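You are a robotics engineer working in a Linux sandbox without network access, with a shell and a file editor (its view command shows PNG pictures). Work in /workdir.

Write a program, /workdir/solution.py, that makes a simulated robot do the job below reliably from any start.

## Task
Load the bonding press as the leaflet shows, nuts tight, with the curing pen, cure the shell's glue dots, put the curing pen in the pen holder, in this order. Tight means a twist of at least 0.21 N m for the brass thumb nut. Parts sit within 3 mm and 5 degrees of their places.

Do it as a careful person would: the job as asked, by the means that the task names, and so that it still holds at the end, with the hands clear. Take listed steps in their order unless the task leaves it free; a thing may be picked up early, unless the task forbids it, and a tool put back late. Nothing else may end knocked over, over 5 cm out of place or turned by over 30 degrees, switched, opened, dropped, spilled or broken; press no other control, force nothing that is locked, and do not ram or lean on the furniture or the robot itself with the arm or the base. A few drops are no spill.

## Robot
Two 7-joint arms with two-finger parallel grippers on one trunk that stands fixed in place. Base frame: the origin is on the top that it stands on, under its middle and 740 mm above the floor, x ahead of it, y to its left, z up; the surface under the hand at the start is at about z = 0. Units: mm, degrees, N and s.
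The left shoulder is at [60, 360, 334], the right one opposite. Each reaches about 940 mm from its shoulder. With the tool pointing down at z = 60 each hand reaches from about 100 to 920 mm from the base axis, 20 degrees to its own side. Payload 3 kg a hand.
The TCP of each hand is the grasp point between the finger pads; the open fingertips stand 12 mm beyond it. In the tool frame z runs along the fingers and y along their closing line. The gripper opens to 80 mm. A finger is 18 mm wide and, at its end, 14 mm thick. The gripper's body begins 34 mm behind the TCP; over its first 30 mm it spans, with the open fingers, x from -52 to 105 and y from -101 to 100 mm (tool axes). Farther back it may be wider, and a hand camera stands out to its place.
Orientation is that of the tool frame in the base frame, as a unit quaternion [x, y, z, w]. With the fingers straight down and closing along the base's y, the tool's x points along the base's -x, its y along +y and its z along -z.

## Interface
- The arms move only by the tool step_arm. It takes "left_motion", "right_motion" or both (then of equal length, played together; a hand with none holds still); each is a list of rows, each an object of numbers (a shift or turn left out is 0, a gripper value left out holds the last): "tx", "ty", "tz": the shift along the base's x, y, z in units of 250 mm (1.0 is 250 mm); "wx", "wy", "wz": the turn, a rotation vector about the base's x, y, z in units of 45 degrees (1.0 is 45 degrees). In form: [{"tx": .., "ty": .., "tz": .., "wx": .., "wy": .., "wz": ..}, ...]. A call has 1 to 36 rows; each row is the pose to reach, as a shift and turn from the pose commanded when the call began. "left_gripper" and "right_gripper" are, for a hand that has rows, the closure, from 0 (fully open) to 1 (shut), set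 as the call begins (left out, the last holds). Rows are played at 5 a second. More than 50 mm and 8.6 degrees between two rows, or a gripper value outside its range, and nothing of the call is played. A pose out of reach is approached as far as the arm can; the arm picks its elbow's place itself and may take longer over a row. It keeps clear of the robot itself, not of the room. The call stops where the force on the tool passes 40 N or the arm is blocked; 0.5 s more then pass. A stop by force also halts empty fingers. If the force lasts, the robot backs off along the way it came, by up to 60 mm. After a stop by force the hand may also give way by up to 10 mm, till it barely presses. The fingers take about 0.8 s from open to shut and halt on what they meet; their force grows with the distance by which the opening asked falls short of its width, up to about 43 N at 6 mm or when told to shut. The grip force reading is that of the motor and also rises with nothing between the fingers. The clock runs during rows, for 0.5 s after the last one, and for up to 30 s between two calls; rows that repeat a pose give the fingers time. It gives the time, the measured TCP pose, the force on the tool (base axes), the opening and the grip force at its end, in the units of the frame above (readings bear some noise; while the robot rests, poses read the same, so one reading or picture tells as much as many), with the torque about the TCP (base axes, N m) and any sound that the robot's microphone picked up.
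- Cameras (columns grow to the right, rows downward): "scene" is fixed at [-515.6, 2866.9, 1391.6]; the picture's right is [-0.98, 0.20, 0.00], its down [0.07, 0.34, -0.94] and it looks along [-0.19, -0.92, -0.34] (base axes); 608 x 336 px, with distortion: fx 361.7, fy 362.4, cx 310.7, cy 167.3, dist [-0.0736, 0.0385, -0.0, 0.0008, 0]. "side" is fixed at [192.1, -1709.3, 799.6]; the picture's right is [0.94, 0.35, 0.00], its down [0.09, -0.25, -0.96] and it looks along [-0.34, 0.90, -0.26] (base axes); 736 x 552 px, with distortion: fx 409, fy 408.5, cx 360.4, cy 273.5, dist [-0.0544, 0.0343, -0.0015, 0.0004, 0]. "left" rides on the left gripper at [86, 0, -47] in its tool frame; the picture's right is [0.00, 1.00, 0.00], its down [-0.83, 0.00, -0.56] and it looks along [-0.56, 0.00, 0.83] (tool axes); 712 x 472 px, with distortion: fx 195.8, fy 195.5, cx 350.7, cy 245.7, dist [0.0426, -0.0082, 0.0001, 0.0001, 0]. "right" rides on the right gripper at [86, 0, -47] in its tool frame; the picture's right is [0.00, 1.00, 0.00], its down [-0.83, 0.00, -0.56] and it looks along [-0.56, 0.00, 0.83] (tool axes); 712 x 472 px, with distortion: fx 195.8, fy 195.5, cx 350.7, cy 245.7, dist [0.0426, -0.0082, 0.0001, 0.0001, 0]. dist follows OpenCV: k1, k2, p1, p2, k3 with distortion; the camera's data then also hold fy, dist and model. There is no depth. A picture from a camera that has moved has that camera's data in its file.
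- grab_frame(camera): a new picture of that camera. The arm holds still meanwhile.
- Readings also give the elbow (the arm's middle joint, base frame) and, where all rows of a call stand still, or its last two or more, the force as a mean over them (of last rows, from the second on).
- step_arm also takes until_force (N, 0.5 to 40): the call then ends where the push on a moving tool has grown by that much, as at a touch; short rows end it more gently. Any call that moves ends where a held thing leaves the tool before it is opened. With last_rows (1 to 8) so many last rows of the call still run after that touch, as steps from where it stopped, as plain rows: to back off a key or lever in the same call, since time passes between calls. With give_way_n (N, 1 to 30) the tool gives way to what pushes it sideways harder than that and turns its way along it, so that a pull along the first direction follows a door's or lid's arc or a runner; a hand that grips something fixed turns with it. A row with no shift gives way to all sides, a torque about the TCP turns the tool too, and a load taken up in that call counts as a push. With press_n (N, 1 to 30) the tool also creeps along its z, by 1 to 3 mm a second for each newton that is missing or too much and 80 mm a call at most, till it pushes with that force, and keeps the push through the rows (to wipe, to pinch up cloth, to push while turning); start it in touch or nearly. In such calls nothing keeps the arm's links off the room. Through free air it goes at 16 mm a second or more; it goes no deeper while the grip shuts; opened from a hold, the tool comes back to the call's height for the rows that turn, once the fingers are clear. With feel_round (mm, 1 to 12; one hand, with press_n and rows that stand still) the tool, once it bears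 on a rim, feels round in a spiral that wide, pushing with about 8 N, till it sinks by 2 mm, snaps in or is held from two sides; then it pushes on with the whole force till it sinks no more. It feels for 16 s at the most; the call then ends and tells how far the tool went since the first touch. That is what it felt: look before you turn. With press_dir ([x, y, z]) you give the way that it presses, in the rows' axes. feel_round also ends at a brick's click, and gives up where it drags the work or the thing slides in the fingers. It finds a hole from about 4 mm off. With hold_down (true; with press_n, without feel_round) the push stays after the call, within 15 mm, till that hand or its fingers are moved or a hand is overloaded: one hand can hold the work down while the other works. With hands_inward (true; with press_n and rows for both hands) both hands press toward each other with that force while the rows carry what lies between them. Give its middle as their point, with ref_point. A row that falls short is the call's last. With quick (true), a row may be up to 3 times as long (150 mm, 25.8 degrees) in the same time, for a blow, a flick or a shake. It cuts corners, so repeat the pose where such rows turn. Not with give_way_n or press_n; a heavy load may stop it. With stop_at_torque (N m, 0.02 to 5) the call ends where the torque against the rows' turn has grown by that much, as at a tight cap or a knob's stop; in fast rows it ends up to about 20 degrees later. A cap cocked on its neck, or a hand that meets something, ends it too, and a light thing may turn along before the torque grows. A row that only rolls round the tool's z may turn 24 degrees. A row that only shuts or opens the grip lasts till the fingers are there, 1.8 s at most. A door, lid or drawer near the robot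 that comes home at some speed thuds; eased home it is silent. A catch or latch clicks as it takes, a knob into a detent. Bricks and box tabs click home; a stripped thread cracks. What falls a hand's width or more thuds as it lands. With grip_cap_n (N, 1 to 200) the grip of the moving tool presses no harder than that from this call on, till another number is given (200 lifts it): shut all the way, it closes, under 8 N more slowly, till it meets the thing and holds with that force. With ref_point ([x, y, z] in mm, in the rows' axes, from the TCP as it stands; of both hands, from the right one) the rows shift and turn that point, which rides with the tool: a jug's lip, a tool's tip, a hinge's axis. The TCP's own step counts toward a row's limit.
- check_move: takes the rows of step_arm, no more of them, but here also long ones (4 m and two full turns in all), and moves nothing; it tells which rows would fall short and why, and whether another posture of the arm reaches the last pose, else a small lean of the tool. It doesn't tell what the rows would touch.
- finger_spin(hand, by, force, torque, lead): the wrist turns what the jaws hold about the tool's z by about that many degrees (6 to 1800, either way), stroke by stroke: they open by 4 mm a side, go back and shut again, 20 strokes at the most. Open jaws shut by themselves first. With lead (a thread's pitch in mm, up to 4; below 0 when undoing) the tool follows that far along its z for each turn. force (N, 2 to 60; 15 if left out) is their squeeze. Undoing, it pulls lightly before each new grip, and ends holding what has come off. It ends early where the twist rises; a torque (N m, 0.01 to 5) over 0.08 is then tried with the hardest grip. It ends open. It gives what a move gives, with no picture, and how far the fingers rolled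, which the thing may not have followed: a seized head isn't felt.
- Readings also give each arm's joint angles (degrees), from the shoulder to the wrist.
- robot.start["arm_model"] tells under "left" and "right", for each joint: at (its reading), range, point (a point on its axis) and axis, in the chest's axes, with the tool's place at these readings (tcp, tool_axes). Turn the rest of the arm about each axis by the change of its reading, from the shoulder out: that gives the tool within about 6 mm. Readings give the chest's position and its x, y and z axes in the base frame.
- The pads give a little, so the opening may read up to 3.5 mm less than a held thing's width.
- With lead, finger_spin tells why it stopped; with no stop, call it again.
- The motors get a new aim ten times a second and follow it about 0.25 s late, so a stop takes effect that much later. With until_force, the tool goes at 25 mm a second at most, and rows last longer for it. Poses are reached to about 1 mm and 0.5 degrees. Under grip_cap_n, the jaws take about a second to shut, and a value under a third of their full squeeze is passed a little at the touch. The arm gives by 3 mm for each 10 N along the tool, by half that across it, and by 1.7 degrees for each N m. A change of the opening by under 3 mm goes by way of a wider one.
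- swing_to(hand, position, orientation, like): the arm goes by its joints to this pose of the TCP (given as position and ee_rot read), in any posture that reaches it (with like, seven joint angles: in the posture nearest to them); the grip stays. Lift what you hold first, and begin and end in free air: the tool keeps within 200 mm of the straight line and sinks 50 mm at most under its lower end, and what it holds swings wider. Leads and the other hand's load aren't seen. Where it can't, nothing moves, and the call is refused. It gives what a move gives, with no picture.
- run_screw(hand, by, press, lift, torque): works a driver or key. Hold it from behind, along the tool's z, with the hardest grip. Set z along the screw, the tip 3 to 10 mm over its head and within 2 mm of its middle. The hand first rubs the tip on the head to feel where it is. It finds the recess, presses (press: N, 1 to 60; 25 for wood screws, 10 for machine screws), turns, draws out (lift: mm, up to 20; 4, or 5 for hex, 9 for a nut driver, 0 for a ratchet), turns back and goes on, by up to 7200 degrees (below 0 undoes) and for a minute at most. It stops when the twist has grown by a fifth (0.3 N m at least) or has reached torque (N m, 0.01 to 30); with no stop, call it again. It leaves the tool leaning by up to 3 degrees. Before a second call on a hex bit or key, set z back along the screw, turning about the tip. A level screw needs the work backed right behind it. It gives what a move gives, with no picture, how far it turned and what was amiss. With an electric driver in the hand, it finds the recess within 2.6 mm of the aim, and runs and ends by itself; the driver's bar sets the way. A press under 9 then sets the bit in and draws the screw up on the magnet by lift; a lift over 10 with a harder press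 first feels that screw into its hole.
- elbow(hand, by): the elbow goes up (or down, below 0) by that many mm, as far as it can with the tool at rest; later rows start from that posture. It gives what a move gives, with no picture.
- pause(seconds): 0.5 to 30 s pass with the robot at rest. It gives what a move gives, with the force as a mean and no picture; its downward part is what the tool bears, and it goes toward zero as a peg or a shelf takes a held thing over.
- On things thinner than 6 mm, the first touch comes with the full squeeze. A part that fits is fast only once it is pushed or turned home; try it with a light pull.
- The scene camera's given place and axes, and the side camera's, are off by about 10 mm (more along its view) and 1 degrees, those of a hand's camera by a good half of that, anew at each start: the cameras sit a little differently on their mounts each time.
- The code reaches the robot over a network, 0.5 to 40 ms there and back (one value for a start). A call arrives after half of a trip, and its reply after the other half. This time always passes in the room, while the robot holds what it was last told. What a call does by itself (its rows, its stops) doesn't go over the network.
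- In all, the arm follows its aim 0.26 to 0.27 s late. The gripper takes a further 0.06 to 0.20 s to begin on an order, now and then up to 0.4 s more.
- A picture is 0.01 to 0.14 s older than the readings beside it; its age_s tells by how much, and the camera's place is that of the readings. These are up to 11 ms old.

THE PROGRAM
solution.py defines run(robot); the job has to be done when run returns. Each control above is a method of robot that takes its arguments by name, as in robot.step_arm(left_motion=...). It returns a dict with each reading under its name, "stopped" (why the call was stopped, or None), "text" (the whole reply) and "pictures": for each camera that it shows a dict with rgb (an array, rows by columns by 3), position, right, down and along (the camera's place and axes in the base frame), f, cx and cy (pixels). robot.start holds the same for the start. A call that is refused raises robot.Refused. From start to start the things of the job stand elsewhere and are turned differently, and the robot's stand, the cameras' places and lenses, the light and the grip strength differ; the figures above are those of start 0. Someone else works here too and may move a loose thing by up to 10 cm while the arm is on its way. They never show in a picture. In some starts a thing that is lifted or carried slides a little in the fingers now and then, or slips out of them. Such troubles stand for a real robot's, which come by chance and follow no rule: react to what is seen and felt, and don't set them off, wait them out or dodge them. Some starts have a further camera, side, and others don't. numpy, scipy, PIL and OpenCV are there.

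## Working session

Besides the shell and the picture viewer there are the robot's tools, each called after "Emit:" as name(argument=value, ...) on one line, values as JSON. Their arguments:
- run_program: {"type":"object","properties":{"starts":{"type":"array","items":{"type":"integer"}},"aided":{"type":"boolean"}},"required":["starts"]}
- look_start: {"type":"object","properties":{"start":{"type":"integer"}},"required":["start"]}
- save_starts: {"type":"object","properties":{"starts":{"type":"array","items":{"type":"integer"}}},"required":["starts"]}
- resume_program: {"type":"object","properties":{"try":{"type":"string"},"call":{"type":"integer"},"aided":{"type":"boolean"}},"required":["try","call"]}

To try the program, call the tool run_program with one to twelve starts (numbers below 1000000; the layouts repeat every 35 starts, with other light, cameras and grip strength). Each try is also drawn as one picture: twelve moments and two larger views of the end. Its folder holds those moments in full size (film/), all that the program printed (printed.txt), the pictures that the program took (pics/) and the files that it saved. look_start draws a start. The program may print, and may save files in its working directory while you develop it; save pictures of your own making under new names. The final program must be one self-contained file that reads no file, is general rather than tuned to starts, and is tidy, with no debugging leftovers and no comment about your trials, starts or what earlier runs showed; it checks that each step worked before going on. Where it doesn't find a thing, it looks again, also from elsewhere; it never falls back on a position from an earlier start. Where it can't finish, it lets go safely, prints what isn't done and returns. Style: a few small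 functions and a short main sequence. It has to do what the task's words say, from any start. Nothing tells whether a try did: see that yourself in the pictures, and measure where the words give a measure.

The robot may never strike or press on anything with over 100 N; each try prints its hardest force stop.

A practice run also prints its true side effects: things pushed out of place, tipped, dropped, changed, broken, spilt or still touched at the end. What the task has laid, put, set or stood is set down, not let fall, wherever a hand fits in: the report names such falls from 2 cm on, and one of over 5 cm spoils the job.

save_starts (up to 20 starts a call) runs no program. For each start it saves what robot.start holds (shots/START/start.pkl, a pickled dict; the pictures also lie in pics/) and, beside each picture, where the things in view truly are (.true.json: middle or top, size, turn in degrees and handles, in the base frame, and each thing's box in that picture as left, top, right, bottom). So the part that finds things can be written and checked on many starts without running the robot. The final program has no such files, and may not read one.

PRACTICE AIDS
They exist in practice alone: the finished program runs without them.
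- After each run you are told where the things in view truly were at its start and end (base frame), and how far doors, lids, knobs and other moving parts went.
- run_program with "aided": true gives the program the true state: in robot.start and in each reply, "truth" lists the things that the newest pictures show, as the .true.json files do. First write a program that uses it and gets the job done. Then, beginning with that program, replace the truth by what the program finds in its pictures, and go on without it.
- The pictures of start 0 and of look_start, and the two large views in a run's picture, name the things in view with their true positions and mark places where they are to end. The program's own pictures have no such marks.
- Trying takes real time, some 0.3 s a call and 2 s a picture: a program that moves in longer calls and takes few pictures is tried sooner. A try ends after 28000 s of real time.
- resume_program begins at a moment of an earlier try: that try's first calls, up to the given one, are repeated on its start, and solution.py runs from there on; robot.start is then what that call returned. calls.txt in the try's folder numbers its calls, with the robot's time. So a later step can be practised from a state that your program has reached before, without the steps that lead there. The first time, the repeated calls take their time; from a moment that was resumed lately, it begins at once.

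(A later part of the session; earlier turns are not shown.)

View /workdir/v/a.png

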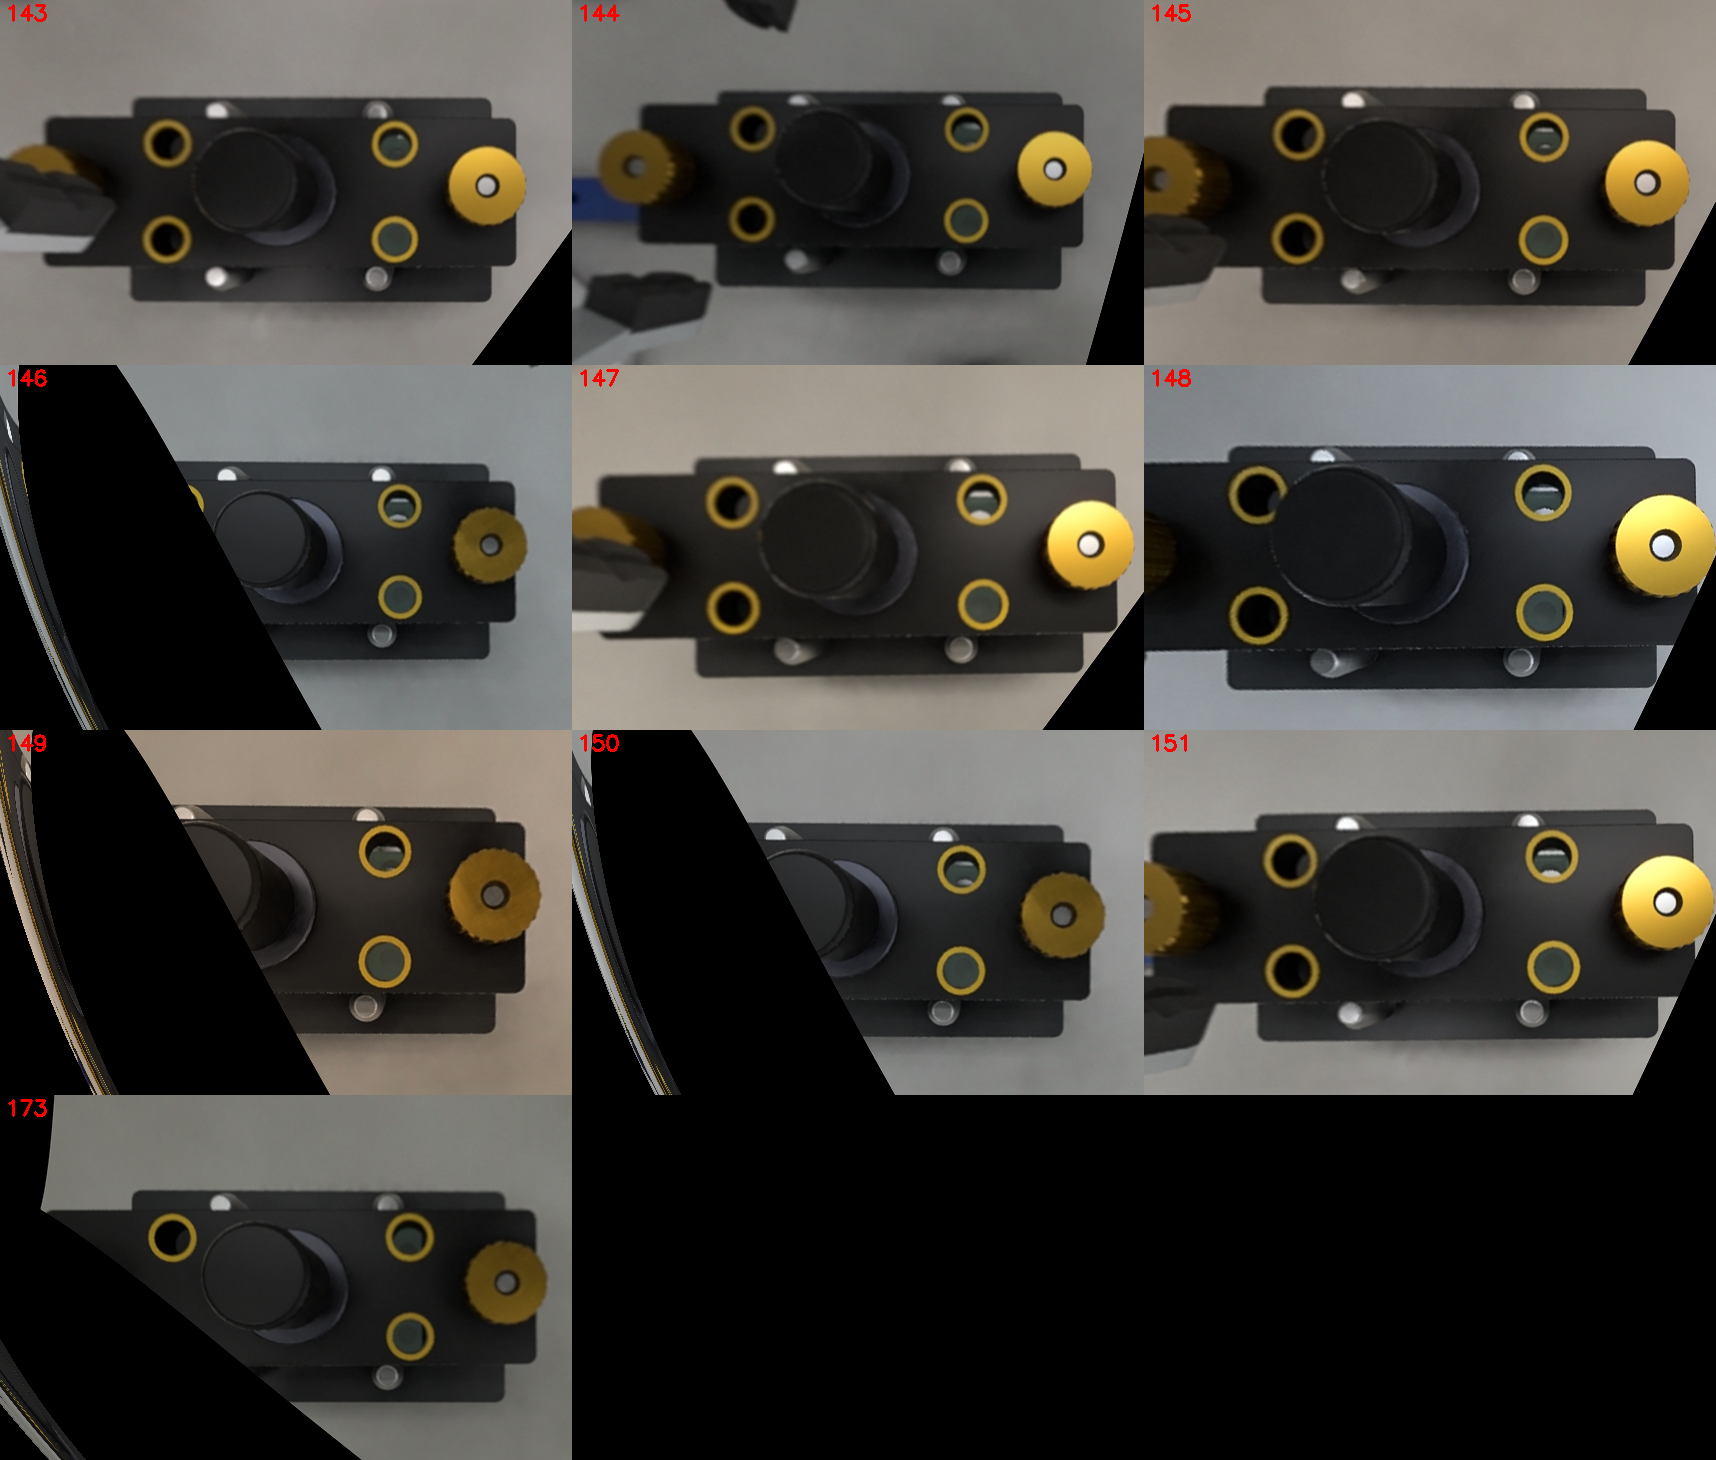

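Emit:
run_program(starts=[152,153,154,155,156,157,158,159,160,161])

```text
start 152: the program ran to its end; ended at 1695 s after 1018 calls; force stops 1, the hardest at 40 N; side effects: none; picture: runs/060_start152/film.png
truly, at the start (base frame, mm): locating pin middle [478.0, 369.0, 16.0], turned 22.0 degrees; locating pin middle [359.0, 63.0, 16.0], turned 5.0 degrees; grey cover shell middle [336.0, 268.0, 7.0], turned -63.0 degrees; green display middle [405.0, 556.0, 5.0], turned 116.0 degrees; cover glass middle [341.0, 414.0, 2.0], turned -79.0 degrees; black pressure plate middle [191.0, -136.0, 23.0], turned 124.0 degrees; brass thumb nut middle [141.0, 19.0, 7.0], turned 59.0 degrees; brass thumb nut middle [349.0, -42.0, 7.0], turned 176.0 degrees; curing pen middle [340.0, -220.0, 67.0], turned -90.0 degrees; pen holder top [340.0, -220.0, 6.0], turned -90.0 degrees; leaflet middle [547.0, 129.0, 133.0], turned -90.0 degrees
truly, at the end (base frame, mm): locating pin middle [262.0, 114.0, 70.0], turned -28.0 degrees; locating pin middle [261.0, 186.0, 70.0], turned -101.0 degrees; locating pin middle [188.0, 186.0, 70.0], turned 115.0 degrees; locating pin middle [188.0, 114.0, 70.0], turned 76.0 degrees; grey cover shell middle [224.0, 150.0, 70.0], turned -90.0 degrees; green display middle [224.0, 149.0, 72.0], turned 90.0 degrees; cover glass middle [225.0, 151.0, 79.0], turned -90.0 degrees; black pressure plate middle [225.0, 150.0, 104.0], turned 90.0 degrees; brass thumb nut middle [225.0, 72.0, 106.0], turned -101.0 degrees; brass thumb nut middle [225.0, 228.0, 106.0], turned -36.0 degrees; curing pen middle [340.0, -219.0, 67.0], turned -90.0 degrees; pen holder top [340.0, -220.0, 6.0], turned -90.0 degrees; green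 valve middle [335.0, -920.0, 24.0], turned -90.0 degrees; blue valve middle [335.0, -975.0, 24.0], turned -90.0 degrees; throttle plate middle [240.0, -920.0, 6.0], turned -90.0 degrees; throttle plate middle [240.0, -975.0, 6.0], turned -90.0 degrees
Trying again: the glass is not where it was
Trying again: the right hand could not get to [225. 150. 125.]
Trying again: the thumb nut is not where it was

start 153: the program ran to its end; ended at 1312 s after 681 calls; force stops 1, the hardest at 40 N; side effects: none; picture: runs/060_start153/film.png
truly, at the start (base frame, mm): grey cover shell middle [446.0, 8.0, 7.0], turned 96.0 degrees; green display middle [543.0, 305.0, 5.0], turned -76.0 degrees; cover glass middle [352.0, 219.0, 2.0], turned -78.0 degrees; black pressure plate middle [242.0, -290.0, 23.0], turned -10.0 degrees; brass thumb nut middle [444.0, -184.0, 7.0], turned -148.0 degrees; curing pen middle [390.0, -420.0, 67.0], turned -90.0 degrees; pen holder top [390.0, -420.0, 6.0], turned -90.0 degrees; leaflet middle [637.0, -24.0, 133.0], turned -88.0 degrees
truly, at the end (base frame, mm): locating pin middle [312.0, -14.0, 70.0], turned -75.0 degrees; locating pin middle [311.0, -86.0, 70.0], turned -141.0 degrees; locating pin middle [238.0, -86.0, 70.0], turned -27.0 degrees; locating pin middle [238.0, -14.0, 70.0], turned 97.0 degrees; grey cover shell middle [275.0, -50.0, 70.0], turned 90.0 degrees; cover glass middle [275.0, -50.0, 79.0], turned -90.0 degrees; black pressure plate middle [276.0, -51.0, 104.0], turned -90.0 degrees; brass thumb nut middle [275.0, -128.0, 106.0], turned -112.0 degrees; brass thumb nut middle [275.0, 28.0, 106.0], turned 0.0 degrees; curing pen middle [391.0, -421.0, 67.0], turned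 -90.0 degrees; pen holder top [390.0, -420.0, 6.0], turned -90.0 degrees
Trying again: the fingers did not get hold of the pressure plate

start 154: the program ran to its end; ended at 1235 s after 639 calls; force stops 0; side effects: none; picture: runs/060_start154/film.png
truly, at the start (base frame, mm): locating pin middle [417.0, 117.0, 16.0], turned 18.0 degrees; locating pin middle [460.0, 133.0, 16.0], turned -57.0 degrees; grey cover shell middle [375.0, 345.0, 7.0], turned -2.0 degrees; green display middle [444.0, 17.0, 5.0], turned 61.0 degrees; cover glass middle [362.0, 260.0, 2.0], turned -105.0 degrees; black pressure plate middle [293.0, -261.0, 23.0], turned 151.0 degrees; brass thumb nut middle [490.0, -164.0, 7.0], turned -10.0 degrees; brass thumb nut middle [460.0, -312.0, 7.0], turned -50.0 degrees; curing pen middle [390.0, -420.0, 67.0], turned -90.0 degrees; pen holder top [390.0, -420.0, 6.0], turned -90.0 degrees; leaflet middle [643.0, -80.0, 133.0], turned -92.0 degrees
truly, at the end (base frame, mm): locating pin middle [238.0, -86.0, 70.0], turned 167.0 degrees; locating pin middle [311.0, -14.0, 70.0], turned 77.0 degrees; locating pin middle [311.0, -86.0, 70.0], turned 4.0 degrees; locating pin middle [238.0, -14.0, 70.0], turned 2.0 degrees; grey cover shell middle [274.0, -51.0, 70.0], turned -90.0 degrees; cover glass middle [274.0, -49.0, 79.0], turned -90.0 degrees; black pressure plate middle [274.0, -49.0, 104.0], turned 90.0 degrees; brass thumb nut middle [275.0, -128.0, 106.0], turned 114.0 degrees; curing pen middle [390.0, -420.0, 67.0], turned -90.0 degrees; pen holder top [390.0, -420.0, 6.0], turned -90.0 degrees

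start 155: the program ran to its end; ended at 1316 s after 713 calls; force stops 0; side effects: none; picture: runs/060_start155/film.png
truly, at the start (base frame, mm): locating pin middle [461.0, 62.0, 16.0], turned 35.0 degrees; grey cover shell middle [428.0, -12.0, 7.0], turned -1.0 degrees; green display middle [182.0, 228.0, 5.0], turned -41.0 degrees; cover glass middle [422.0, 203.0, 11.0], turned -91.0 degrees; black pressure plate middle [307.0, -260.0, 23.0], turned 146.0 degrees; brass thumb nut middle [454.0, -285.0, 7.0], turned 36.0 degrees; brass thumb nut middle [486.0, -207.0, 7.0], turned -95.0 degrees; curing pen middle [390.0, -420.0, 67.0], turned -90.0 degrees; pen holder top [390.0, -420.0, 6.0], turned -90.0 degrees; leaflet middle [634.0, -41.0, 133.0], turned -92.0 degrees
truly, at the end (base frame, mm): locating pin middle [238.0, -86.0, 70.0], turned 158.0 degrees; locating pin middle [312.0, -13.0, 70.0], turned 29.0 degrees; locating pin middle [312.0, -86.0, 70.0], turned 165.0 degrees; locating pin middle [238.0, -14.0, 70.0], turned 150.0 degrees; grey cover shell middle [275.0, -50.0, 70.0], turned 90.0 degrees; cover glass middle [274.0, -49.0, 79.0], turned -90.0 degrees; black pressure plate middle [274.0, -49.0, 104.0], turned 90.0 degrees; brass thumb nut middle [275.0, -128.0, 106.0], turned 50.0 degrees; curing pen middle [391.0, -420.0, 67.0], turned -91.0 degrees; pen holder top [390.0, -420.0, 6.0], turned -90.0 degrees
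Trying again: the pressure plate slipped out of the fingers
Trying again: the thumb nut slipped out of the fingers

start 156: the program ran to its end; ended at 1317 s after 739 calls; force stops 1, the hardest at 40 N; side effects: none; picture: runs/060_start156/film.png
truly, at the start (base frame, mm): locating pin middle [171.0, -4.0, 16.0], turned -82.0 degrees; locating pin middle [184.0, 79.0, 16.0], turned -87.0 degrees; locating pin middle [283.0, 291.0, 16.0], turned -31.0 degrees; locating pin middle [495.0, -227.0, 16.0], turned -79.0 degrees; grey cover shell middle [140.0, -87.0, 7.0], turned 6.0 degrees; green display middle [113.0, 178.0, 5.0], turned -119.0 degrees; cover glass middle [480.0, 118.0, 14.0], turned -102.0 degrees; black pressure plate middle [379.0, -317.0, 23.0], turned 98.0 degrees; brass thumb nut middle [312.0, -607.0, 7.0], turned 48.0 degrees; brass thumb nut middle [466.0, -110.0, 7.0], turned 162.0 degrees; curing pen middle [390.0, -520.0, 67.0], turned -90.0 degrees; pen holder top [390.0, -520.0, 6.0], turned -90.0 degrees; leaflet middle [657.0, -186.0, 133.0], turned -92.0 degrees
truly, at the end (base frame, mm): locating pin middle [239.0, -114.0, 70.0], turned -110.0 degrees; locating pin middle [312.0, -186.0, 70.0], turned 23.0 degrees; locating pin middle [239.0, -186.0, 70.0], turned 179.0 degrees; locating pin middle [312.0, -114.0, 70.0], turned -130.0 degrees; grey cover shell middle [276.0, -150.0, 70.0], turned -90.0 degrees; green display middle [275.0, -150.0, 72.0], turned -90.0 degrees; cover glass middle [276.0, -150.0, 79.0], turned -90.0 degrees; black pressure plate middle [275.0, -150.0, 103.0], turned 90.0 degrees; brass thumb nut middle [275.0, -228.0, 106.0], turned 144.0 degrees; brass thumb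 nut middle [275.0, -72.0, 106.0], turned 84.0 degrees; curing pen middle [391.0, -519.0, 67.0], turned -90.0 degrees; pen holder top [390.0, -520.0, 6.0], turned -90.0 degrees

start 157: the program ran to its end; ended at 1335 s after 687 calls; force stops 0; side effects: none; picture: runs/060_start157/film.png
truly, at the start (base frame, mm): locating pin middle [541.0, 298.0, 16.0], turned 152.0 degrees; locating pin middle [385.0, -60.0, 16.0], turned -152.0 degrees; grey cover shell middle [354.0, 315.0, 7.0], turned -31.0 degrees; cover glass middle [356.0, 133.0, 2.0], turned -82.0 degrees; black pressure plate middle [410.0, -246.0, 23.0], turned -71.0 degrees; brass thumb nut middle [462.0, 5.0, 7.0], turned -62.0 degrees; brass thumb nut middle [473.0, -388.0, 7.0], turned 90.0 degrees; curing pen middle [390.0, -420.0, 67.0], turned -90.0 degrees; pen holder top [390.0, -420.0, 6.0], turned -90.0 degrees; leaflet middle [642.0, -35.0, 133.0], turned -96.0 degrees
truly, at the end (base frame, mm): locating pin middle [312.0, -86.0, 70.0], turned 169.0 degrees; locating pin middle [238.0, -86.0, 70.0], turned 22.0 degrees; locating pin middle [312.0, -14.0, 70.0], turned 31.0 degrees; locating pin middle [238.0, -14.0, 70.0], turned 8.0 degrees; grey cover shell middle [275.0, -51.0, 70.0], turned -90.0 degrees; cover glass middle [275.0, -50.0, 79.0], turned -90.0 degrees; black pressure plate middle [276.0, -50.0, 104.0], turned -90.0 degrees; brass thumb nut middle [275.0, -128.0, 106.0], turned 121.0 degrees; brass thumb nut middle [275.0, 28.0, 106.0], turned -8.0 degrees; curing pen middle [389.0, -420.0, 67.0], turned -91.0 degrees; pen holder top [390.0, -420.0, 6.0], turned -90.0 degrees
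Trying again: the locating pin is not where it was

start 158: the program ran to its end; ended at 1458 s after 807 calls; force stops 0; side effects: none; picture: runs/060_start158/film.png
truly, at the start (base frame, mm): locating pin middle [525.0, 379.0, 16.0], turned -33.0 degrees; locating pin middle [374.0, -29.0, 16.0], turned 33.0 degrees; locating pin middle [122.0, 235.0, 16.0], turned -46.0 degrees; locating pin middle [442.0, 27.0, 16.0], turned 12.0 degrees; grey cover shell middle [376.0, 227.0, 7.0], turned -60.0 degrees; green display middle [219.0, 186.0, 5.0], turned 31.0 degrees; cover glass middle [461.0, 265.0, 12.0], turned -72.0 degrees; black pressure plate middle [317.0, -220.0, 23.0], turned -158.0 degrees; brass thumb nut middle [157.0, -76.0, 7.0], turned -137.0 degrees; brass thumb nut middle [372.0, -79.0, 7.0], turned -151.0 degrees; curing pen middle [390.0, -320.0, 67.0], turned -90.0 degrees; pen holder top [390.0, -320.0, 6.0], turned -90.0 degrees; leaflet middle [624.0, 73.0, 133.0], turned -92.0 degrees
truly, at the end (base frame, mm): locating pin middle [238.0, 14.0, 70.0], turned -170.0 degrees; locating pin middle [312.0, 86.0, 70.0], turned 11.0 degrees; locating pin middle [238.0, 86.0, 70.0], turned -105.0 degrees; locating pin middle [312.0, 14.0, 70.0], turned 142.0 degrees; grey cover shell middle [276.0, 51.0, 70.0], turned -90.0 degrees; green display middle [277.0, 51.0, 72.0], turned 90.0 degrees; cover glass middle [274.0, 50.0, 79.0], turned -90.0 degrees; black pressure plate middle [276.0, 50.0, 103.0], turned -90.0 degrees; brass thumb nut middle [275.0, -28.0, 106.0], turned -55.0 degrees; brass thumb nut middle [275.0, 128.0, 106.0], turned 174.0 degrees; curing pen middle [390.0, -319.0, 67.0], turned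 -90.0 degrees; pen holder top [390.0, -320.0, 6.0], turned -90.0 degrees; green valve middle [385.0, -1020.0, 24.0], turned -90.0 degrees; throttle plate middle [290.0, -1020.0, 6.0], turned -90.0 degrees; blue valve middle [385.0, -1075.0, 24.0], turned -90.0 degrees; throttle plate middle [290.0, -1075.0, 6.0], turned -90.0 degrees
Trying again: the fingers did not get hold of the display
Trying again: the fingers did not get hold of the pressure plate

start 159: the program ran to its end; ended at 1130 s after 1116 calls; force stops 0; side effects: none; picture: runs/060_start159/film.png
truly, at the start (base frame, mm): locating pin middle [552.0, 130.0, 16.0], turned 111.0 degrees; grey cover shell middle [348.0, -130.0, 7.0], turned 102.0 degrees; cover glass middle [386.0, 183.0, 16.0], turned -112.0 degrees; black pressure plate middle [252.0, -413.0, 23.0], turned -92.0 degrees; brass thumb nut middle [271.0, -284.0, 7.0], turned 8.0 degrees; brass thumb nut middle [406.0, -323.0, 7.0], turned 173.0 degrees; curing pen middle [340.0, -470.0, 67.0], turned -90.0 degrees; pen holder top [340.0, -470.0, 6.0], turned -90.0 degrees; leaflet middle [559.0, -137.0, 133.0], turned -91.0 degrees
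truly, at the end (base frame, mm): locating pin middle [188.0, -136.0, 70.0], turned 121.0 degrees; locating pin middle [262.0, -63.0, 70.0], turned 174.0 degrees; locating pin middle [189.0, -64.0, 70.0], turned 154.0 degrees; locating pin middle [262.0, -136.0, 70.0], turned 5.0 degrees; grey cover shell middle [225.0, -100.0, 71.0], turned 90.0 degrees; green display middle [-1.0, 257.0, 5.0], turned -14.0 degrees; cover glass middle [386.0, 183.0, 16.0], turned -112.0 degrees; black pressure plate middle [252.0, -413.0, 23.0], turned -92.0 degrees; brass thumb nut middle [271.0, -284.0, 7.0], turned 8.0 degrees; curing pen middle [340.0, -470.0, 67.0], turned -90.0 degrees; pen holder top [340.0, -470.0, 6.0], turned -90.0 degrees
Trying again: the fingers did not get hold of the locating pin
Trying again: the right hand could not get to [ 52. 180. 112.]
Trying again: the right hand could not get out of the way
Stopped, since no hand can get at the display. Not done: loading the display, loading the glass, loading the pressure plate, tightening the nuts, curing the glue dots and putting the pen back

start 160: the program ran to its end; ended at 1558 s after 888 calls; force stops 2, the hardest at 40 N; side effects: none; picture: runs/060_start160/film.png
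truly, at the start (base frame, mm): locating pin middle [326.0, 126.0, 16.0], turned -39.0 degrees; locating pin middle [330.0, 168.0, 16.0], turned -18.0 degrees; grey cover shell middle [508.0, 311.0, 7.0], turned 10.0 degrees; green display middle [357.0, 408.0, 5.0], turned 151.0 degrees; cover glass middle [428.0, 294.0, 16.0], turned -84.0 degrees; black pressure plate middle [206.0, -206.0, 23.0], turned -164.0 degrees; brass thumb nut middle [243.0, -307.0, 7.0], turned 25.0 degrees; brass thumb nut middle [385.0, -140.0, 7.0], turned 121.0 degrees; curing pen middle [340.0, -370.0, 67.0], turned -90.0 degrees; pen holder top [340.0, -370.0, 6.0], turned -90.0 degrees; leaflet middle [575.0, -31.0, 133.0], turned -96.0 degrees
truly, at the end (base frame, mm): locating pin middle [262.0, -36.0, 70.0], turned -69.0 degrees; locating pin middle [262.0, 36.0, 70.0], turned -177.0 degrees; locating pin middle [188.0, 36.0, 70.0], turned 141.0 degrees; locating pin middle [188.0, -36.0, 70.0], turned -119.0 degrees; grey cover shell middle [225.0, 0.0, 70.0], turned -90.0 degrees; green display middle [225.0, 0.0, 72.0], turned 90.0 degrees; cover glass middle [224.0, 0.0, 79.0], turned -90.0 degrees; black pressure plate middle [225.0, 0.0, 103.0], turned 90.0 degrees; brass thumb nut middle [225.0, -78.0, 106.0], turned 156.0 degrees; brass thumb nut middle [225.0, 78.0, 106.0], turned 111.0 degrees; curing pen middle [340.0, -371.0, 67.0], turned -97.0 degrees; pen holder top [340.0, -370.0, 6.0], turned -90.0 degrees; green valve middle [335.0, -1070.0, 24.0], turned -90.0 degrees; throttle plate middle [240.0, -1070.0, 6.0], turned -90.0 degrees
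Trying again: the shell slipped out of the fingers
Trying again: the glass is not where it was
Trying again: the glass slipped out of the fingers
Trying again: the glass slipped out of the fingers

start 161: the program ran to its end; ended at 1686 s after 1011 calls; force stops 0; side effects: none; picture: runs/060_start161/film.png
truly, at the start (base frame, mm): locating pin middle [397.0, 101.0, 16.0], turned -2.0 degrees; locating pin middle [513.0, 445.0, 16.0], turned -56.0 degrees; locating pin middle [383.0, 148.0, 16.0], turned -5.0 degrees; grey cover shell middle [328.0, 18.0, 7.0], turned 98.0 degrees; green display middle [169.0, 241.0, 5.0], turned -23.0 degrees; cover glass middle [325.0, 421.0, 2.0], turned -100.0 degrees; black pressure plate middle [414.0, -39.0, 23.0], turned 92.0 degrees; curing pen middle [340.0, -270.0, 67.0], turned -90.0 degrees; pen holder top [340.0, -270.0, 6.0], turned -90.0 degrees; leaflet middle [564.0, 120.0, 133.0], turned -90.0 degrees
truly, at the end (base frame, mm): cover glass middle [225.0, 101.0, 79.0], turned -90.0 degrees; black pressure plate middle [225.0, 100.0, 103.0], turned 90.0 degrees; brass thumb nut middle [225.0, 178.0, 106.0], turned -62.0 degrees; curing pen middle [339.0, -270.0, 67.0], turned -11.0 degrees; pen holder top [340.0, -270.0, 6.0], turned -90.0 degrees; green valve middle [335.0, -970.0, 24.0], turned -90.0 degrees; throttle plate middle [240.0, -970.0, 6.0], turned -90.0 degrees; blue valve middle [335.0, -1025.0, 24.0], turned -90.0 degrees; throttle plate middle [240.0, -1025.0, 6.0], turned -90.0 degrees; yellow valve middle [335.0, -1080.0, 24.0], turned -90.0 degrees; black clamp bar middle [415.0, -1065.0, 5.0], turned -90.0 degrees
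Trying again: the thumb nut slipped out of the fingers
Trying again: the curing pen slipped out of the fingers
```

```bash
cd /workdir; grep -n "load display" runs/060_start159/log.txt | head; ./lg2 060_start159 330 1200 190 | grep -v "^ *[0-9]* -> \[\]" | grep -E "slide|STOP|!!|KNOWN|recheck|bring_out|load |-> (True|False)" | head -100
```

```text
238:  540 load display
250:  565 load display
270:  597 load display
 335 STOP r (261.3,-63.3,82.4 y0 l10) F [-1.2, -0.2, 0.0] 6 : 
 336 -> True (261.3,-63.4,77.7 y-0 l10) F[-4.5, -1.2, 5.1]
 386 STOP l (260.9,-136.2,79.1 y-120 l-20) F [0.0, 0.0, -0.2] 8 : 
 386 -> True (260.9,-136.2,79.1 y-120 l-20) F[0.0, 0.0, -0.2]
 419 STOP l (188.2,-135.3,78.7 y-60 l-20) F [-0.2, -1.0, 0.8] 8 : 
 419 -> True (188.2,-135.3,78.7 y-60 l-20) F[-0.2, -1.0, 0.8]
 422 load shell
 422 slide <shell [348.2 -130.3 0. ] y101.7 s0.65 m0.83> [-0. -100. 0.]
 437 STOP l (347.7,-131.5,15.5 y-169 l0) F [-0.3, 0.2, 1.0] 9 : 
 493 -> KNOWN shell<shell [349.1 -230.4 0. ] y101.7 s0.72 m0.93> TRUE 
 535 STOP l (225.0,-99.6,80.3 y-90 l10) F [-0.1, 1.0, 1.2] 12 : 
 535 -> True (225.0,-99.6,80.3 y-90 l10) F[-0.1, 1.0, 1.2]
 540 load display
 565 STOP r (56.9,177.1,293.9 y132 l-20) F [-0.5, -0.1, -1.4] (row 13: meets the other arm; short by 4.0 mm) [131.7, -6.8, -43.4, 134.9, 15.2, 36.7, -55.3]
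 565 !! load the right hand could not get to [52. 180. 112.]
 565 load display
 565 slide <display [36.2 197.2 0. ] y170.5 s0.62 m0.71> [86.6 -50. 0. ]
 590 STOP r (59.8,185.9,45.0 y148 l-20) F [-0.6, -0.9, -0.5] (row 2: meets the robot's body; short by 6.0 mm) [117.7, 32.9, -27.2, 125.9, 72.8, 31.5, -118.2]
 592 STOP r (60.0,185.5,64.9 y148 l-20) F [-0.2, 0.0, 0.4] (row 3: meets the robot's body; short by 10.0 mm) [118.7, 29.9, -28.7, 127.2, 68.6, 32.3, -114.7]
 593 STOP r (59.9,186.0,88.2 y148 l-20) F [-0.1, 0.6, -0.7] (row 1: meets the robot's body; short by 12.0 mm) [119.8, 26.4, -30.2, 128.5, 64.3, 32.8, -111.1]
 596 STOP r (197.2,-89.2,174.2 y90 l-15) F [-0.4, 0.8, 0.8] (row 8: joint 4 at its end ; short by 18.0 mm and 3.0 degrees) [8.8, -63.8, 70.5, 173.7, 84.1, 63.0, -81.6]
 597 STOP r (200.3,-92.6,175.8 y89 l-15) F [0.2, 0.1, 0.1] (row 1: joint 4 at its end ; short by 37.0 mm and 7.0 degrees) [3.7, -79.7, 76.1, 173.8, 90.1, 78.8, -81.9]
 597 !! find_near the right hand could not get out of the way
 597 !! load the right hand could not get out of the way
 597 load display
 667 slide <display [-0.5 257.2 0. ] y165.8 s0.62 m0.70> [113.1 -113.1 0. ]
 831 -> KNOWN display<display [-0.4 257.9 0. ] y165.0 s0.42 m0.65> TRUE 
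 831 slide <display [-0.4 257.9 0. ] y165.0 s0.42 m0.65> [113.1 -113.1 0. ]
 1014 -> KNOWN display<display [-0. 257.4 0. ] y165.3 s0.43 m0.64> TRUE 
 1014 slide <display [-0. 257.4 0. ] y165.3 s0.43 m0.64> [113.1 -113.1 0. ]
 1056 !! load no hand can get at the display
```

```bash
cd /workdir; sed -n '108,300p' src/p4_plan.py
```

```text
class Hold(namedtuple('Hold', 'height width wide narrow turns leans ahead', defaults=[0])):
    """A way to hold a thing: the TCP's height over its foot, the width between the pads, the openings to come and
    to leave with, the hand's turns against it (None for any), the leans by merit, and how far ahead the TCP is."""

    def skew(self, thing, yaw):
        """By how much the jaws turn a thing into line with them."""
        return wrap(yaw - thing.yaw, 90) if self.turns else 0

    def pose(self, thing, yaw, lean):
        return Pose(thing.point([0, 0, self.height]) + self.ahead * heading(yaw - self.skew(thing, yaw)), wrap(yaw), lean)

    def load(self, thing, pose):
        """The gripped thing in the tool frame, with its x axis as near to the hand's yaw as its symmetry allows."""
        skew = self.skew(thing, pose.yaw)
        yaw = pose.yaw - wrap(pose.yaw - thing.yaw - skew, thing.kind.period or 1e-9)
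        held = Thing(thing.kind, pose.p + turn(skew).apply(thing.p - pose.p), turn(yaw)).within(pose)
        return replace(held, p=held.p * [1, 0, 1])


ANY_LEAN = 10, 0, 20, -10, 30, -20, 40, 50, 55
HOLDS = {
    PIN: [Hold(24, 14, 30, 24, None, ANY_LEAN), Hold(24, 14, 21, 21, None, ANY_LEAN), Hold(24, 14, 21, 21, None, ANY_LEAN, 6)],
    SHELL: [Hold(16, 58, 76, 65, (0, 180), (10, 0, 20, 30, -10)), Hold(16, 58, 66, 65, (0, 180), (10, 0, 20, 30, 40, -10))],
    DISPLAY: [Hold(16, 26, 44, 34, (0, 180), (0,)), Hold(16, 26, 33, 34, (0, 180), (0,))],
    GLASS: [Hold(12.8, 58, 76, 65, (0, 180), (0,)), Hold(12.8, 58, 66, 65, (0, 180), (0,))],
    PLATE: [Hold(38, 32, 52, 44, None, (0, 10, 20, 30))],
    NUT: [Hold(16, 28, 46, 38, None, (0,)), Hold(16, 28, 36, 38, None, (0,))],
    PEN: [Hold(111, 18, 40, 30, None, (0, 10, 20, 30, 40))],
    LYING_PIN: [Hold(16.2, 14, 30, 24, (0,), (45, 40, 50, 35), 10), Hold(15.5, 14, 30, 24, (180,), (-20, -15, -10), -10)],
    LYING_PEN: [Hold(16.5, 18, 36, 30, (0,), (45, 40, 35, 30), 45), Hold(15.5, 18, 36, 30, (180,), (-20, -15, -10), -45)],
    UPTURNED_PIN: [Hold(20, 14, 30, 24, None, (50, 45), 7)],
    UPTURNED_NUT: [Hold(16.2, 28, 42, 38, None, (52, 50), 5)],
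    NUT_ON_RIM: [Hold(19, 28, 42, 38, (0,), (50, 45, 55), 8)],
    UPTURNED_DISPLAY: [Hold(16.2, 26, 42, 36, (0, 180), (50, 46), 23)],
    DISPLAY_ON_END: [Hold(54, 26, 42, 34, (0,), (60, 56, 65), 10)],
    UPTURNED_SHELL: [Hold(16.2, 58, 76, 68, (0, 180), (45, 40, 50, 35), 38)],
    SHELL_ON_END: [Hold(90, 58, 76, 66, (0,), (62, 58, 70), 9.5)],
}
# Ways that only do for setting a thing down in a better place.
SPARE_HOLDS = {
    PIN: [Hold(29, 14, 21, 21, None, (*range(-30, 66, 10), 65), ahead) for ahead in (0, 6, -5)],
    SHELL: [Hold(16, 58, 66, 65, (0, 180), (-20, 50, *ANY_LEAN[:7]), ahead) for ahead in (0, 25, -25)],
    DISPLAY: [Hold(16, 26, 36, 34, (0, 180), ANY_LEAN[:8], ahead) for ahead in (0, 22, -22)]
    + [Hold(16, 64, 76, 74, (90, -90), ANY_LEAN[:8])]
    + [Hold(16, 26, 56, 34, (20, -20, 38, -38, 160, -160, 142, -142), ANY_LEAN[:8], ahead) for ahead in (0, 18, -18)],
    PLATE: [Hold(38, 32, 44, 44, None, (40, 50, 60, -10))],
    NUT: [Hold(16, 28, 38, 38, None, (10, 20, 30, 40, 45, -10, -20))],
    LYING_PIN: [Hold(13.5, 14, 24, 22, (0, 180), (0,)), Hold(16.2, 14, 22, 22, (0, 180), (10, 20, 30, 40, 50, -10, -20)),
                *(Hold(height, 31, 42, 40, (90, -90), (0,), ahead) for height, ahead in ((13.5, 0), (14.4, 6), (14.4, -6))),
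                Hold(16.2, 31, 42, 40, (90, -90), (15, 30, 45, -15))],
    LYING_PEN: [Hold(16.2, 18, 30, 28, (0, 180), (0, 10, 20, 30, 40, -10, -20), ahead) for ahead in (0, 35, -35)],
    NUT_ON_RIM: [Hold(21, 28, 40, 38, (0, 180), ANY_LEAN, ahead) for ahead in (0, 6)],
    DISPLAY_ON_END: [Hold(58, 26, 42, 36, (0, 180), ANY_LEAN)],
    SHELL_ON_END: [Hold(98, 58, 76, 68, (0, 180), ANY_LEAN)],
}
SPARE_HOLDS |= {kind: HOLDS[kind.upright] + SPARE_HOLDS[kind.upright]
                for kind in (UPTURNED_PIN, UPTURNED_NUT, UPTURNED_DISPLAY, UPTURNED_SHELL)}
Grip = namedtuple('Grip', 'hand hold thing take put goal')


def by_price(options):
    return sorted(options, key=lambda option: option[0])


def strain(hand, pose, room):
    """A price for working close to things, near the ends of the arm's range, or with the upper arm upright, where it jerks."""
    wrist = hand.wrist(pose)
    upright = abs(np.hypot(np.hypot(*wrist[:2]) - 82.5, wrist[2] - 316) - 393)
    return ({0: 60, 2: 25, 4: 8, 8: 2}.get(room, 0) + abs(hand.polar(pose)[3]) / 25 + max(0, 25 - hand.slack(pose)) / 2.5
            + max(0, 30 - upright) / 3 + max(0, -hand.elbow_room(pose)) / 2)


def has_reach(hand, pose):
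    return min(hand.slack(pose.shifted(UP * rise)) for rise in (0, 40, 80)) > 0


def takes(hands, thing, holds, room):
    """The ways to take hold of a thing, each with its price."""
    for hand, (rank, hold) in product(hands, enumerate(holds)):
        for (order, lean), swing in product(enumerate(hold.leans), hold.turns or range(0, 360, 10)):
            pose = hold.pose(thing, thing.yaw + swing, lean)
            if has_reach(hand, pose) and (margin := room(pose, hold.wide)) >= 0:
                yield strain(hand, pose, margin) + 4 * order + 6 * rank + 5 * hand.parked, hand, hold, pose


def pose_for(held, goal, yaw):
    """The hand's pose, at about that yaw, in which a held thing stands as the goal."""
    held = held.taken_as(goal.kind)
    up = held.rot.apply(UP)
    pose = Pose(goal.p, yaw, np.degrees(np.arctan2(up[0], -up[2])))
    if goal.kind.period:
        pose = pose._replace(yaw=yaw + wrap(goal.yaw - held.out_of(pose).yaw, goal.kind.period))
    return pose.shifted(-pose.rot.apply(held.p))


def puts(hand, held, goal, opening, room):
    """The ways to set a held thing down as the goal, each with its price."""
    for yaw in np.arange(0, 360, goal.kind.period or 30):
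        pose = pose_for(held, goal, yaw)
        if has_reach(hand, pose) and (margin := room(pose.shifted(goal.kind.play * UP), opening)) >= 0:
            yield strain(hand, pose, margin), pose


def grips(hands, thing, goals, holds, room):
    """The ways to take a thing and set it down as one of the goals, each with its price, the best first."""
    known, options = {}, []
    for (price, hand, hold, take), (number, goal) in product(takes(hands, thing, holds, room), enumerate(goals)):
        key = hand, hold, goal, take.lean, thing.kind.period and round(take.yaw - hold.skew(thing, take.yaw))
        if key not in known:
            known[key] = list(puts(hand, hold.load(thing, take), goal, hold.narrow, room))
        options += [(price + more + 8 * number / len(goals), Grip(hand, hold, thing, take, put, goal)) for more, put in known[key]]
    return by_price(options)


def all_holds(kind):
    return HOLDS.get(kind, []) + SPARE_HOLDS.get(kind, [])


def slides(bench, hands, thing):
    """The straight ways on which a thing can be slid to where it can be gripped, each with some of those grips, the best first."""
    room, outline, options = Room(bench, [thing]), thing.point(thing_points(thing.kind)), []
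    holds, downhill = HOLDS[thing.kind][:1] + SPARE_HOLDS.get(thing.kind, []), at_height(thing.rot.apply(UP), 0)
    level = thing.p[2] if is_on_press(thing) else 0
    above = np.maximum(room.maps[1] - level, 0)
    for way in map(heading, range(0, 360, 15)):
        start = least = above[bench.cells(outline)].sum()
        for length in range(10, 280, 10):
            touching, p = above[bench.cells(outline + length * way)].sum(), thing.p + length * way
            if touching > least + start / 10 or not bench.on_top(p) or room.maps[0][bench.cells(p + 15 * way)] < level - 1:
                break
            least = min(least, touching)
            moved = Thing(thing.kind, at_height(p, level), turn(thing.yaw))
            if length % 30 == 0 and touching == 0 and (ways := by_price(takes(hands, moved, holds, room))):
                options.append((abs(length - 120 * (thing.kind is PLATE)) + 5 * ways[0][0] - 250 * way @ downhill, (length + 10) * way, ways[:6]))
                if ways[0][0] < 12:
                    break
    return [option[1:] for option in by_price(options)]


def touches(hands, thing, shift, room):
    """The poses in which the fingertips can bear on a thing all the way, as (hand, opening, pose), the best first."""
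    top = thing.kind.solids[0][4]
    local = thing.rot.inv().apply(shift / np.linalg.norm(shift))
    leading = np.copysign(1, local[:2])
    spots = {PLATE: [leading * (x, 0) for x in (35, 75)],  # pushed from behind, it would swing round
             SHELL: [(0, 0), (45, 0), (-45, 0)], DISPLAY: [(0, 0), (24, 0), (-24, 0), leading * (28, 9)],
             NUT: [(0, 0), leading * 7], GLASS: [local[:2] * (15, 10), leading * (30, 15)]}.get(thing.kind, MIDDLE)
    fingers = [(30, 0)] if thing.kind is GLASS else [(0, 0), (40, 27), (40, -27), (80, 47), (80, -47)]  # both fingertips bear, or only one
    options = []
    for (opening, aside), (rank, spot), lean, swing in product(fingers, enumerate(spots), (0, 10, -10, 20, -20, 30, 45, 52, 58, 62),
                                                               (90, -90) if thing.kind is GLASS else np.arange(0, 360, 7.5)):
        pose = Pose(thing.point([*spot, 3 if thing.kind is SHELL and not rank and not aside else top]), thing.yaw + swing, lean)
        pose = pose.shifted(pose.rot.apply([9 * np.sign(lean), aside, -12]))
        if (margin := room(pose.shifted(2 * UP), opening)) >= 0:
            options += [(strain(hand, pose, margin) + abs(lean) / 3 + 3 * bool(rank) + abs(aside) / 2 + 5 * hand.parked, hand, opening, pose)
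                        for hand in hands if has_reach(hand, pose) and has_reach(hand, pose.shifted(shift))]
    return ((hand, opening, pose) for _, hand, opening, pose in by_price(options)
            if room.along(pose.shifted(2 * UP), pose.shifted(2 * UP + shift), opening) >= 0)


def in_the_way(bench, hands, thing):
    """The loose things round a thing, first those that keep the hands from it."""
    def count(*without):
        return len(list(takes(hands, thing, all_holds(thing.kind), Room(bench, [thing, *without]))))

    others = [other for other in bench.things if other is not thing and not other.placed and gap(other.p, thing.p) < 220]
    others = [other for other in others if gap(other.p, thing.p) < 150 or count(other) > count()]
    return sorted(others, key=lambda other: (-count(other), gap(other.p, thing.p)))


def turned_about(kind, p):
    return [Thing(kind, p, turn(yaw)) for yaw in np.arange(0, kind.period or 1, 30)]


def free_spots(bench, thing, kind):
    """Clear places on the bench where a thing can be set down as a kind."""
    clear = cv2.distanceTransform(np.uint8(bench.heights([thing]) == 0), cv2.DIST_L2, 3) * bench.grid.cell
    chart = Chart((400, bench.press.p[1], 0), (140, 540), 10)
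    points = chart.points(0)
    need = max(kind.solids[0][2], thing.kind.solids[0][2]) / 2 + 10
    clear = clear[bench.cells(points)]
    scores = np.where(clear > min(need, 60), np.minimum(clear, need + 55) - abs(points[..., 1]) / 15, -99)
    spots = [spot for score, p, _ in chart.peaks(scores + 90, scores, 16, 70) if score > 0 for spot in turned_about(kind, p)]
    blocked = Room(bench, [thing]).maps[3] > 0
    return [spot for spot in spots if not blocked[bench.cells(spot.point(thing_points(kind)))].any()]
```

```bash
cd /workdir; sed -n '238,275p' runs/060_start159/log.txt | cut -c1-260; grep -n "get_bearings" -A22 runs/060_start159/log.txt | grep -v "\-> \[\]" | tail -1 | cut -c1-100; grep -E "^<|-> <press" runs/060_start159/log.txt | cut -c1-100; sed -n '275,600p' runs/060_start159/log.txt | grep -vE "search|-> \[\]|dark_patches|choose" | cut -c1-200 | head -60
```

```text
  540 load display
  540  choose <display [ 36.2 197.2   0. ] y170.5 s0.62 m0.71> [<display [225.  -99.7  67. ] y90.1>] [ ]
  540  bring_out <display [ 36.2 197.2   0. ] y170.5 s0.62 m0.71>
  540   move_aside <display [ 36.2 197.2   0. ] y170.5 s0.62 m0.71> display [     ]
  540    choose <display [ 36.2 197.2   0. ] y170.5 s0.62 m0.71> [<display [520.  260.3   0. ] y120.0>] [     ]
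  554     -> [r w56 (36.2,197.2,16.0 y132 l-20)->(520.0,260.3,16.0 y120 l-20)] 
  554    take [r w56 (36.2,197.2,16.0 y132 l-20)->(520.0,260.3,16.0 y120 l-20)]
  565     STOP r (56.9,177.1,293.9 y132 l-20) F [-0.5, -0.1, -1.4]  right hand out of reach, approached as far as the arm can: row 13 (row 13: the arm would meet the other arm; short by 4.0 mm and 0.0 degrees) [131.7, -6.8, -43.4, 134.9, 15.2, 36.7, -55.3]
  565     !! take the right hand could not get to [ 52. 180. 112.]
  565    !! move_aside the right hand could not get to [ 52. 180. 112.]
  565   !! bring_out the right hand could not get to [ 52. 180. 112.]
  565  !! load the right hand could not get to [ 52. 180. 112.]
  565 load display
  565  choose <display [ 36.2 197.2   0. ] y170.5 s0.62 m0.71> [<display [225.  -99.7  67. ] y90.1>] [ ]
  565  bring_out <display [ 36.2 197.2   0. ] y170.5 s0.62 m0.71>
  565   move_aside <display [ 36.2 197.2   0. ] y170.5 s0.62 m0.71> display [     ]
  565    choose <display [ 36.2 197.2   0. ] y170.5 s0.62 m0.71> [<display [520.  260.3   0. ] y120.0>] [     ]
  565    -> False 
  565   slide <display [ 36.2 197.2   0. ] y170.5 s0.62 m0.71> [ 86.6 -50.    0. ]
  584    recheck <display [ 36.2 197.2   0. ] y170.5 s0.62 m0.71> #56
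  584     ->  <display [ 36.  197.4   0. ] y170.5 s0.62 m0.71>
  590    STOP r (59.8,185.9,45.0 y148 l-20) F [-0.6, -0.9, -0.5]  right hand out of reach, approached as far as the arm can: row 2 (row 2: the arm would meet the robot's body; short by 6.0 mm and 0.0 degrees) [117.7, 32.9, -27.2, 125.9, 72.8, 31.5, -118.2]
  591    STOP r (59.8,185.9,45.0 y148 l-20) F [-0.3, -0.6, -0.3]  right hand out of reach, approached as far as the arm can: row 1 (row 1: the arm would meet the robot's body; short by 0.0 mm and 0.0 degrees) [117.7, 32.9, -27.2, 125.9, 72.8, 31.5, -118.2]
  592    STOP r (60.0,185.5,64.9 y148 l-20) F [-0.2, 0.0, 0.4]  right hand out of reach, approached as far as the arm can: row 3 (row 3: the arm would meet the robot's body; short by 10.0 mm and 0.0 degrees) [118.7, 29.9, -28.7, 127.2, 68.6, 32.3, -114.7]
  592    -> True 
  592   find_near display [ 96.6 162.4   0. ]
  593    STOP r (59.9,186.0,88.2 y148 l-20) F [-0.1, 0.6, -0.7]  right hand out of reach, approached as far as the arm can: row 1 (row 1: the arm would meet the robot's body; short by 12.0 mm and 0.0 degrees) [119.8, 26.4, -30.2, 128.5, 64.3, 32.8, -111.1]
  596    STOP r (197.2,-89.2,174.2 y90 l-15) F [-0.4, 0.8, 0.8]  right hand out of reach, approached as far as the arm can: row 8 (row 8: joint 4 at its end (1 is at the shoulder); short by 18.0 mm and 3.0 degrees) [8.8, -63.8, 70.5, 173.7, 84.1, 63.0, -81.6]
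  597    STOP r (200.3,-92.6,175.8 y89 l-15) F [0.2, 0.1, 0.1]  right hand out of reach, approached as far as the arm can: row 1 (row 1: joint 4 at its end (1 is at the shoulder); short by 37.0 mm and 7.0 degrees) [3.7, -79.7, 76.1, 173.8, 90.1, 78.8, -81.9]
  597    !! find_near the right hand could not get out of the way
  597   !! bring_out the right hand could not get out of the way
  597  !! load the right hand could not get out of the way
  597 load display
  608  measure_at <display [225.  -99.7  67. ] y90.1> [#57 #58 #59]
  608   -> <display [ 225.2 -100.1   69.1] y87.2 t3.4 s0.04 m0.00> off [ 0.2 -0.4  2.1] 
  608  survey [[60 300 25] [30 400 10] [5 500 5] [-20 270 30] [-30 470 5] [-60 400 15]]
  667   -> [#60 #61 #62 #63 #64 #65] 
  667  search display [#60 #61 #62 #63 #64 #65] 2 0.60
23-<leaflet [ 464.8 -135.1    0. ] y-91.2 s0.52 m0.57>
<leaflet [ 464.8 -135.1    0. ] y-91.2 s0.52 m0.57>
<card [ 485.5 -434.9    0. ] y-90.0 s0.63 m0.88>
<holder [ 339.8 -469.8    0. ] y0.0>
<pen [ 339.8 -469.8    6. ] s0.73 m0.00>
<plate [ 252.  -412.7    0. ] y87.5 s0.36 m0.57>
<shell [ 348.2 -130.3    0. ] y101.7 s0.65 m0.83>
<display [ 36.2 197.2   0. ] y170.5 s0.62 m0.71>
<nut [ 270.7 -283.6    0. ] s0.62 m0.81>
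<nut [ 406.1 -322.2    0. ] s0.51 m0.78>
<glass [386.8 183.2  13.5] y68.2 t15.8 s0.51 m0.64>
<pin [551.2 130.6   0. ] s0.79 m0.79>
<pin [214.1  13.3   0. ] s0.71 m0.85>
<pin [ 188.6 -303.1    0. ] s0.36 m0.34>
<pin [159.5 188.7   0. ] s0.38 m0.30>[array([ 2. ,  0.4,  3.7,  0.2, -0.1,  0.2]), array([-2.9,  3.6
  667   -> [<display [ -0.5 257.2   0. ] y165.8 s0.62 m0.72>] 
  667   -> [<display [ 23.  244.3   0. ] y0.0>] 
  667   -> [<display [ -0.5 257.2   0. ] y165.8 s0.62 m0.70>] 
  667  bring_out <display [ -0.5 257.2   0. ] y165.8 s0.62 m0.70>
  667   move_aside <display [ -0.5 257.2   0. ] y165.8 s0.62 m0.70> display [     ]
  667    -> False 
  667   slide <display [ -0.5 257.2   0. ] y165.8 s0.62 m0.70> [ 113.1 -113.1    0. ]
  667    -> False 
  667   slide <display [ -0.5 257.2   0. ] y165.8 s0.62 m0.70> [164.5 -95.    0. ]
  667    -> False 
  667   slide <display [ -0.5 257.2   0. ] y165.8 s0.62 m0.70> [138.6 -80.    0. ]
  667    -> False 
  667   slide <display [ -0.5 257.2   0. ] y165.8 s0.62 m0.70> [ 91.9 -91.9   0. ]
  667    -> False 
  667   slide <display [ -0.5 257.2   0. ] y165.8 s0.62 m0.70> [  65.  -112.6    0. ]
  667    -> False 
  667   slide <display [ -0.5 257.2   0. ] y165.8 s0.62 m0.70> [112.6 -65.    0. ]
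  667    -> False 
  667   slide <display [ -0.5 257.2   0. ] y165.8 s0.62 m0.70> [  95.  -164.5    0. ]
  667    -> False 
  667   slide <display [ -0.5 257.2   0. ] y165.8 s0.62 m0.70> [154.5 -41.4   0. ]
  667    -> False 
  667   slide <display [ -0.5 257.2   0. ] y165.8 s0.62 m0.70> [ 86.6 -50.    0. ]
  714    -> False 
  714   slide <display [ -0.5 257.2   0. ] y165.8 s0.62 m0.70> [125.6 -33.6   0. ]
  714    -> False 
  714   slide <display [ -0.5 257.2   0. ] y165.8 s0.62 m0.70> [ 110.  -190.5    0. ]
  714    -> False 
  714   slide <display [ -0.5 257.2   0. ] y165.8 s0.62 m0.70> [  80.  -138.6    0. ]
  714    -> False 
  714   slide <display [ -0.5 257.2   0. ] y165.8 s0.62 m0.70> [ 125.  -216.5    0. ]
  714    -> False 
  714   slide <display [ -0.5 257.2   0. ] y165.8 s0.62 m0.70> [160.   0.   0.]
  714    -> False 
  714   slide <display [ -0.5 257.2   0. ] y165.8 s0.62 m0.70> [  -0. -100.    0.]
  714    -> False 
  714   slide <display [ -0.5 257.2   0. ] y165.8 s0.62 m0.70> [  41.4 -154.5    0. ]
  714    -> False 
  714   slide <display [ -0.5 257.2   0. ] y165.8 s0.62 m0.70> [  33.6 -125.6    0. ]
  714    -> False 
  714   slide <display [ -0.5 257.2   0. ] y165.8 s0.62 m0.70> [ 49.5 -49.5   0. ]
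  714    -> False 
  714   slide <display [ -0.5 257.2   0. ] y165.8 s0.62 m0.70> [ 35.  -60.6   0. ]
  714    -> False 
  714   slide <display [ -0.5 257.2   0. ] y165.8 s0.62 m0.70> [ 60.6 -35.    0. ]
  714    -> False 
  714   slide <display [ -0.5 257.2   0. ] y165.8 s0.62 m0.70> [  -0. -130.    0.]
  714    -> False 
  714   slide <display [ -0.5 257.2   0. ] y165.8 s0.62 m0.70> [ 140.  -242.5    0. ]
  714    -> False 
  714   slide <display [ -0.5 257.2   0. ] y165.8 s0.62 m0.70> [  49.2 -183.5    0. ]
  714    -> False 
  714   slide <display [ -0.5 257.2   0. ] y165.8 s0.62 m0.70> [  -0. -160.    0.]
  714    -> False 
  714   slide <display [ -0.5 257.2   0. ] y165.8 s0.62 m0.70> [ 56.6 -56.6   0. ]
  714    -> False 
  714   slide <display [ -0.5 257.2   0. ] y165.8 s0.62 m0.70> [ 82.3 -47.5   0. ]
  714    -> False 
  714   slide <display [ -0.5 257.2   0. ] y165.8 s0.62 m0.70> [ 69.3 -40.    0. ]
  714    -> False 
```

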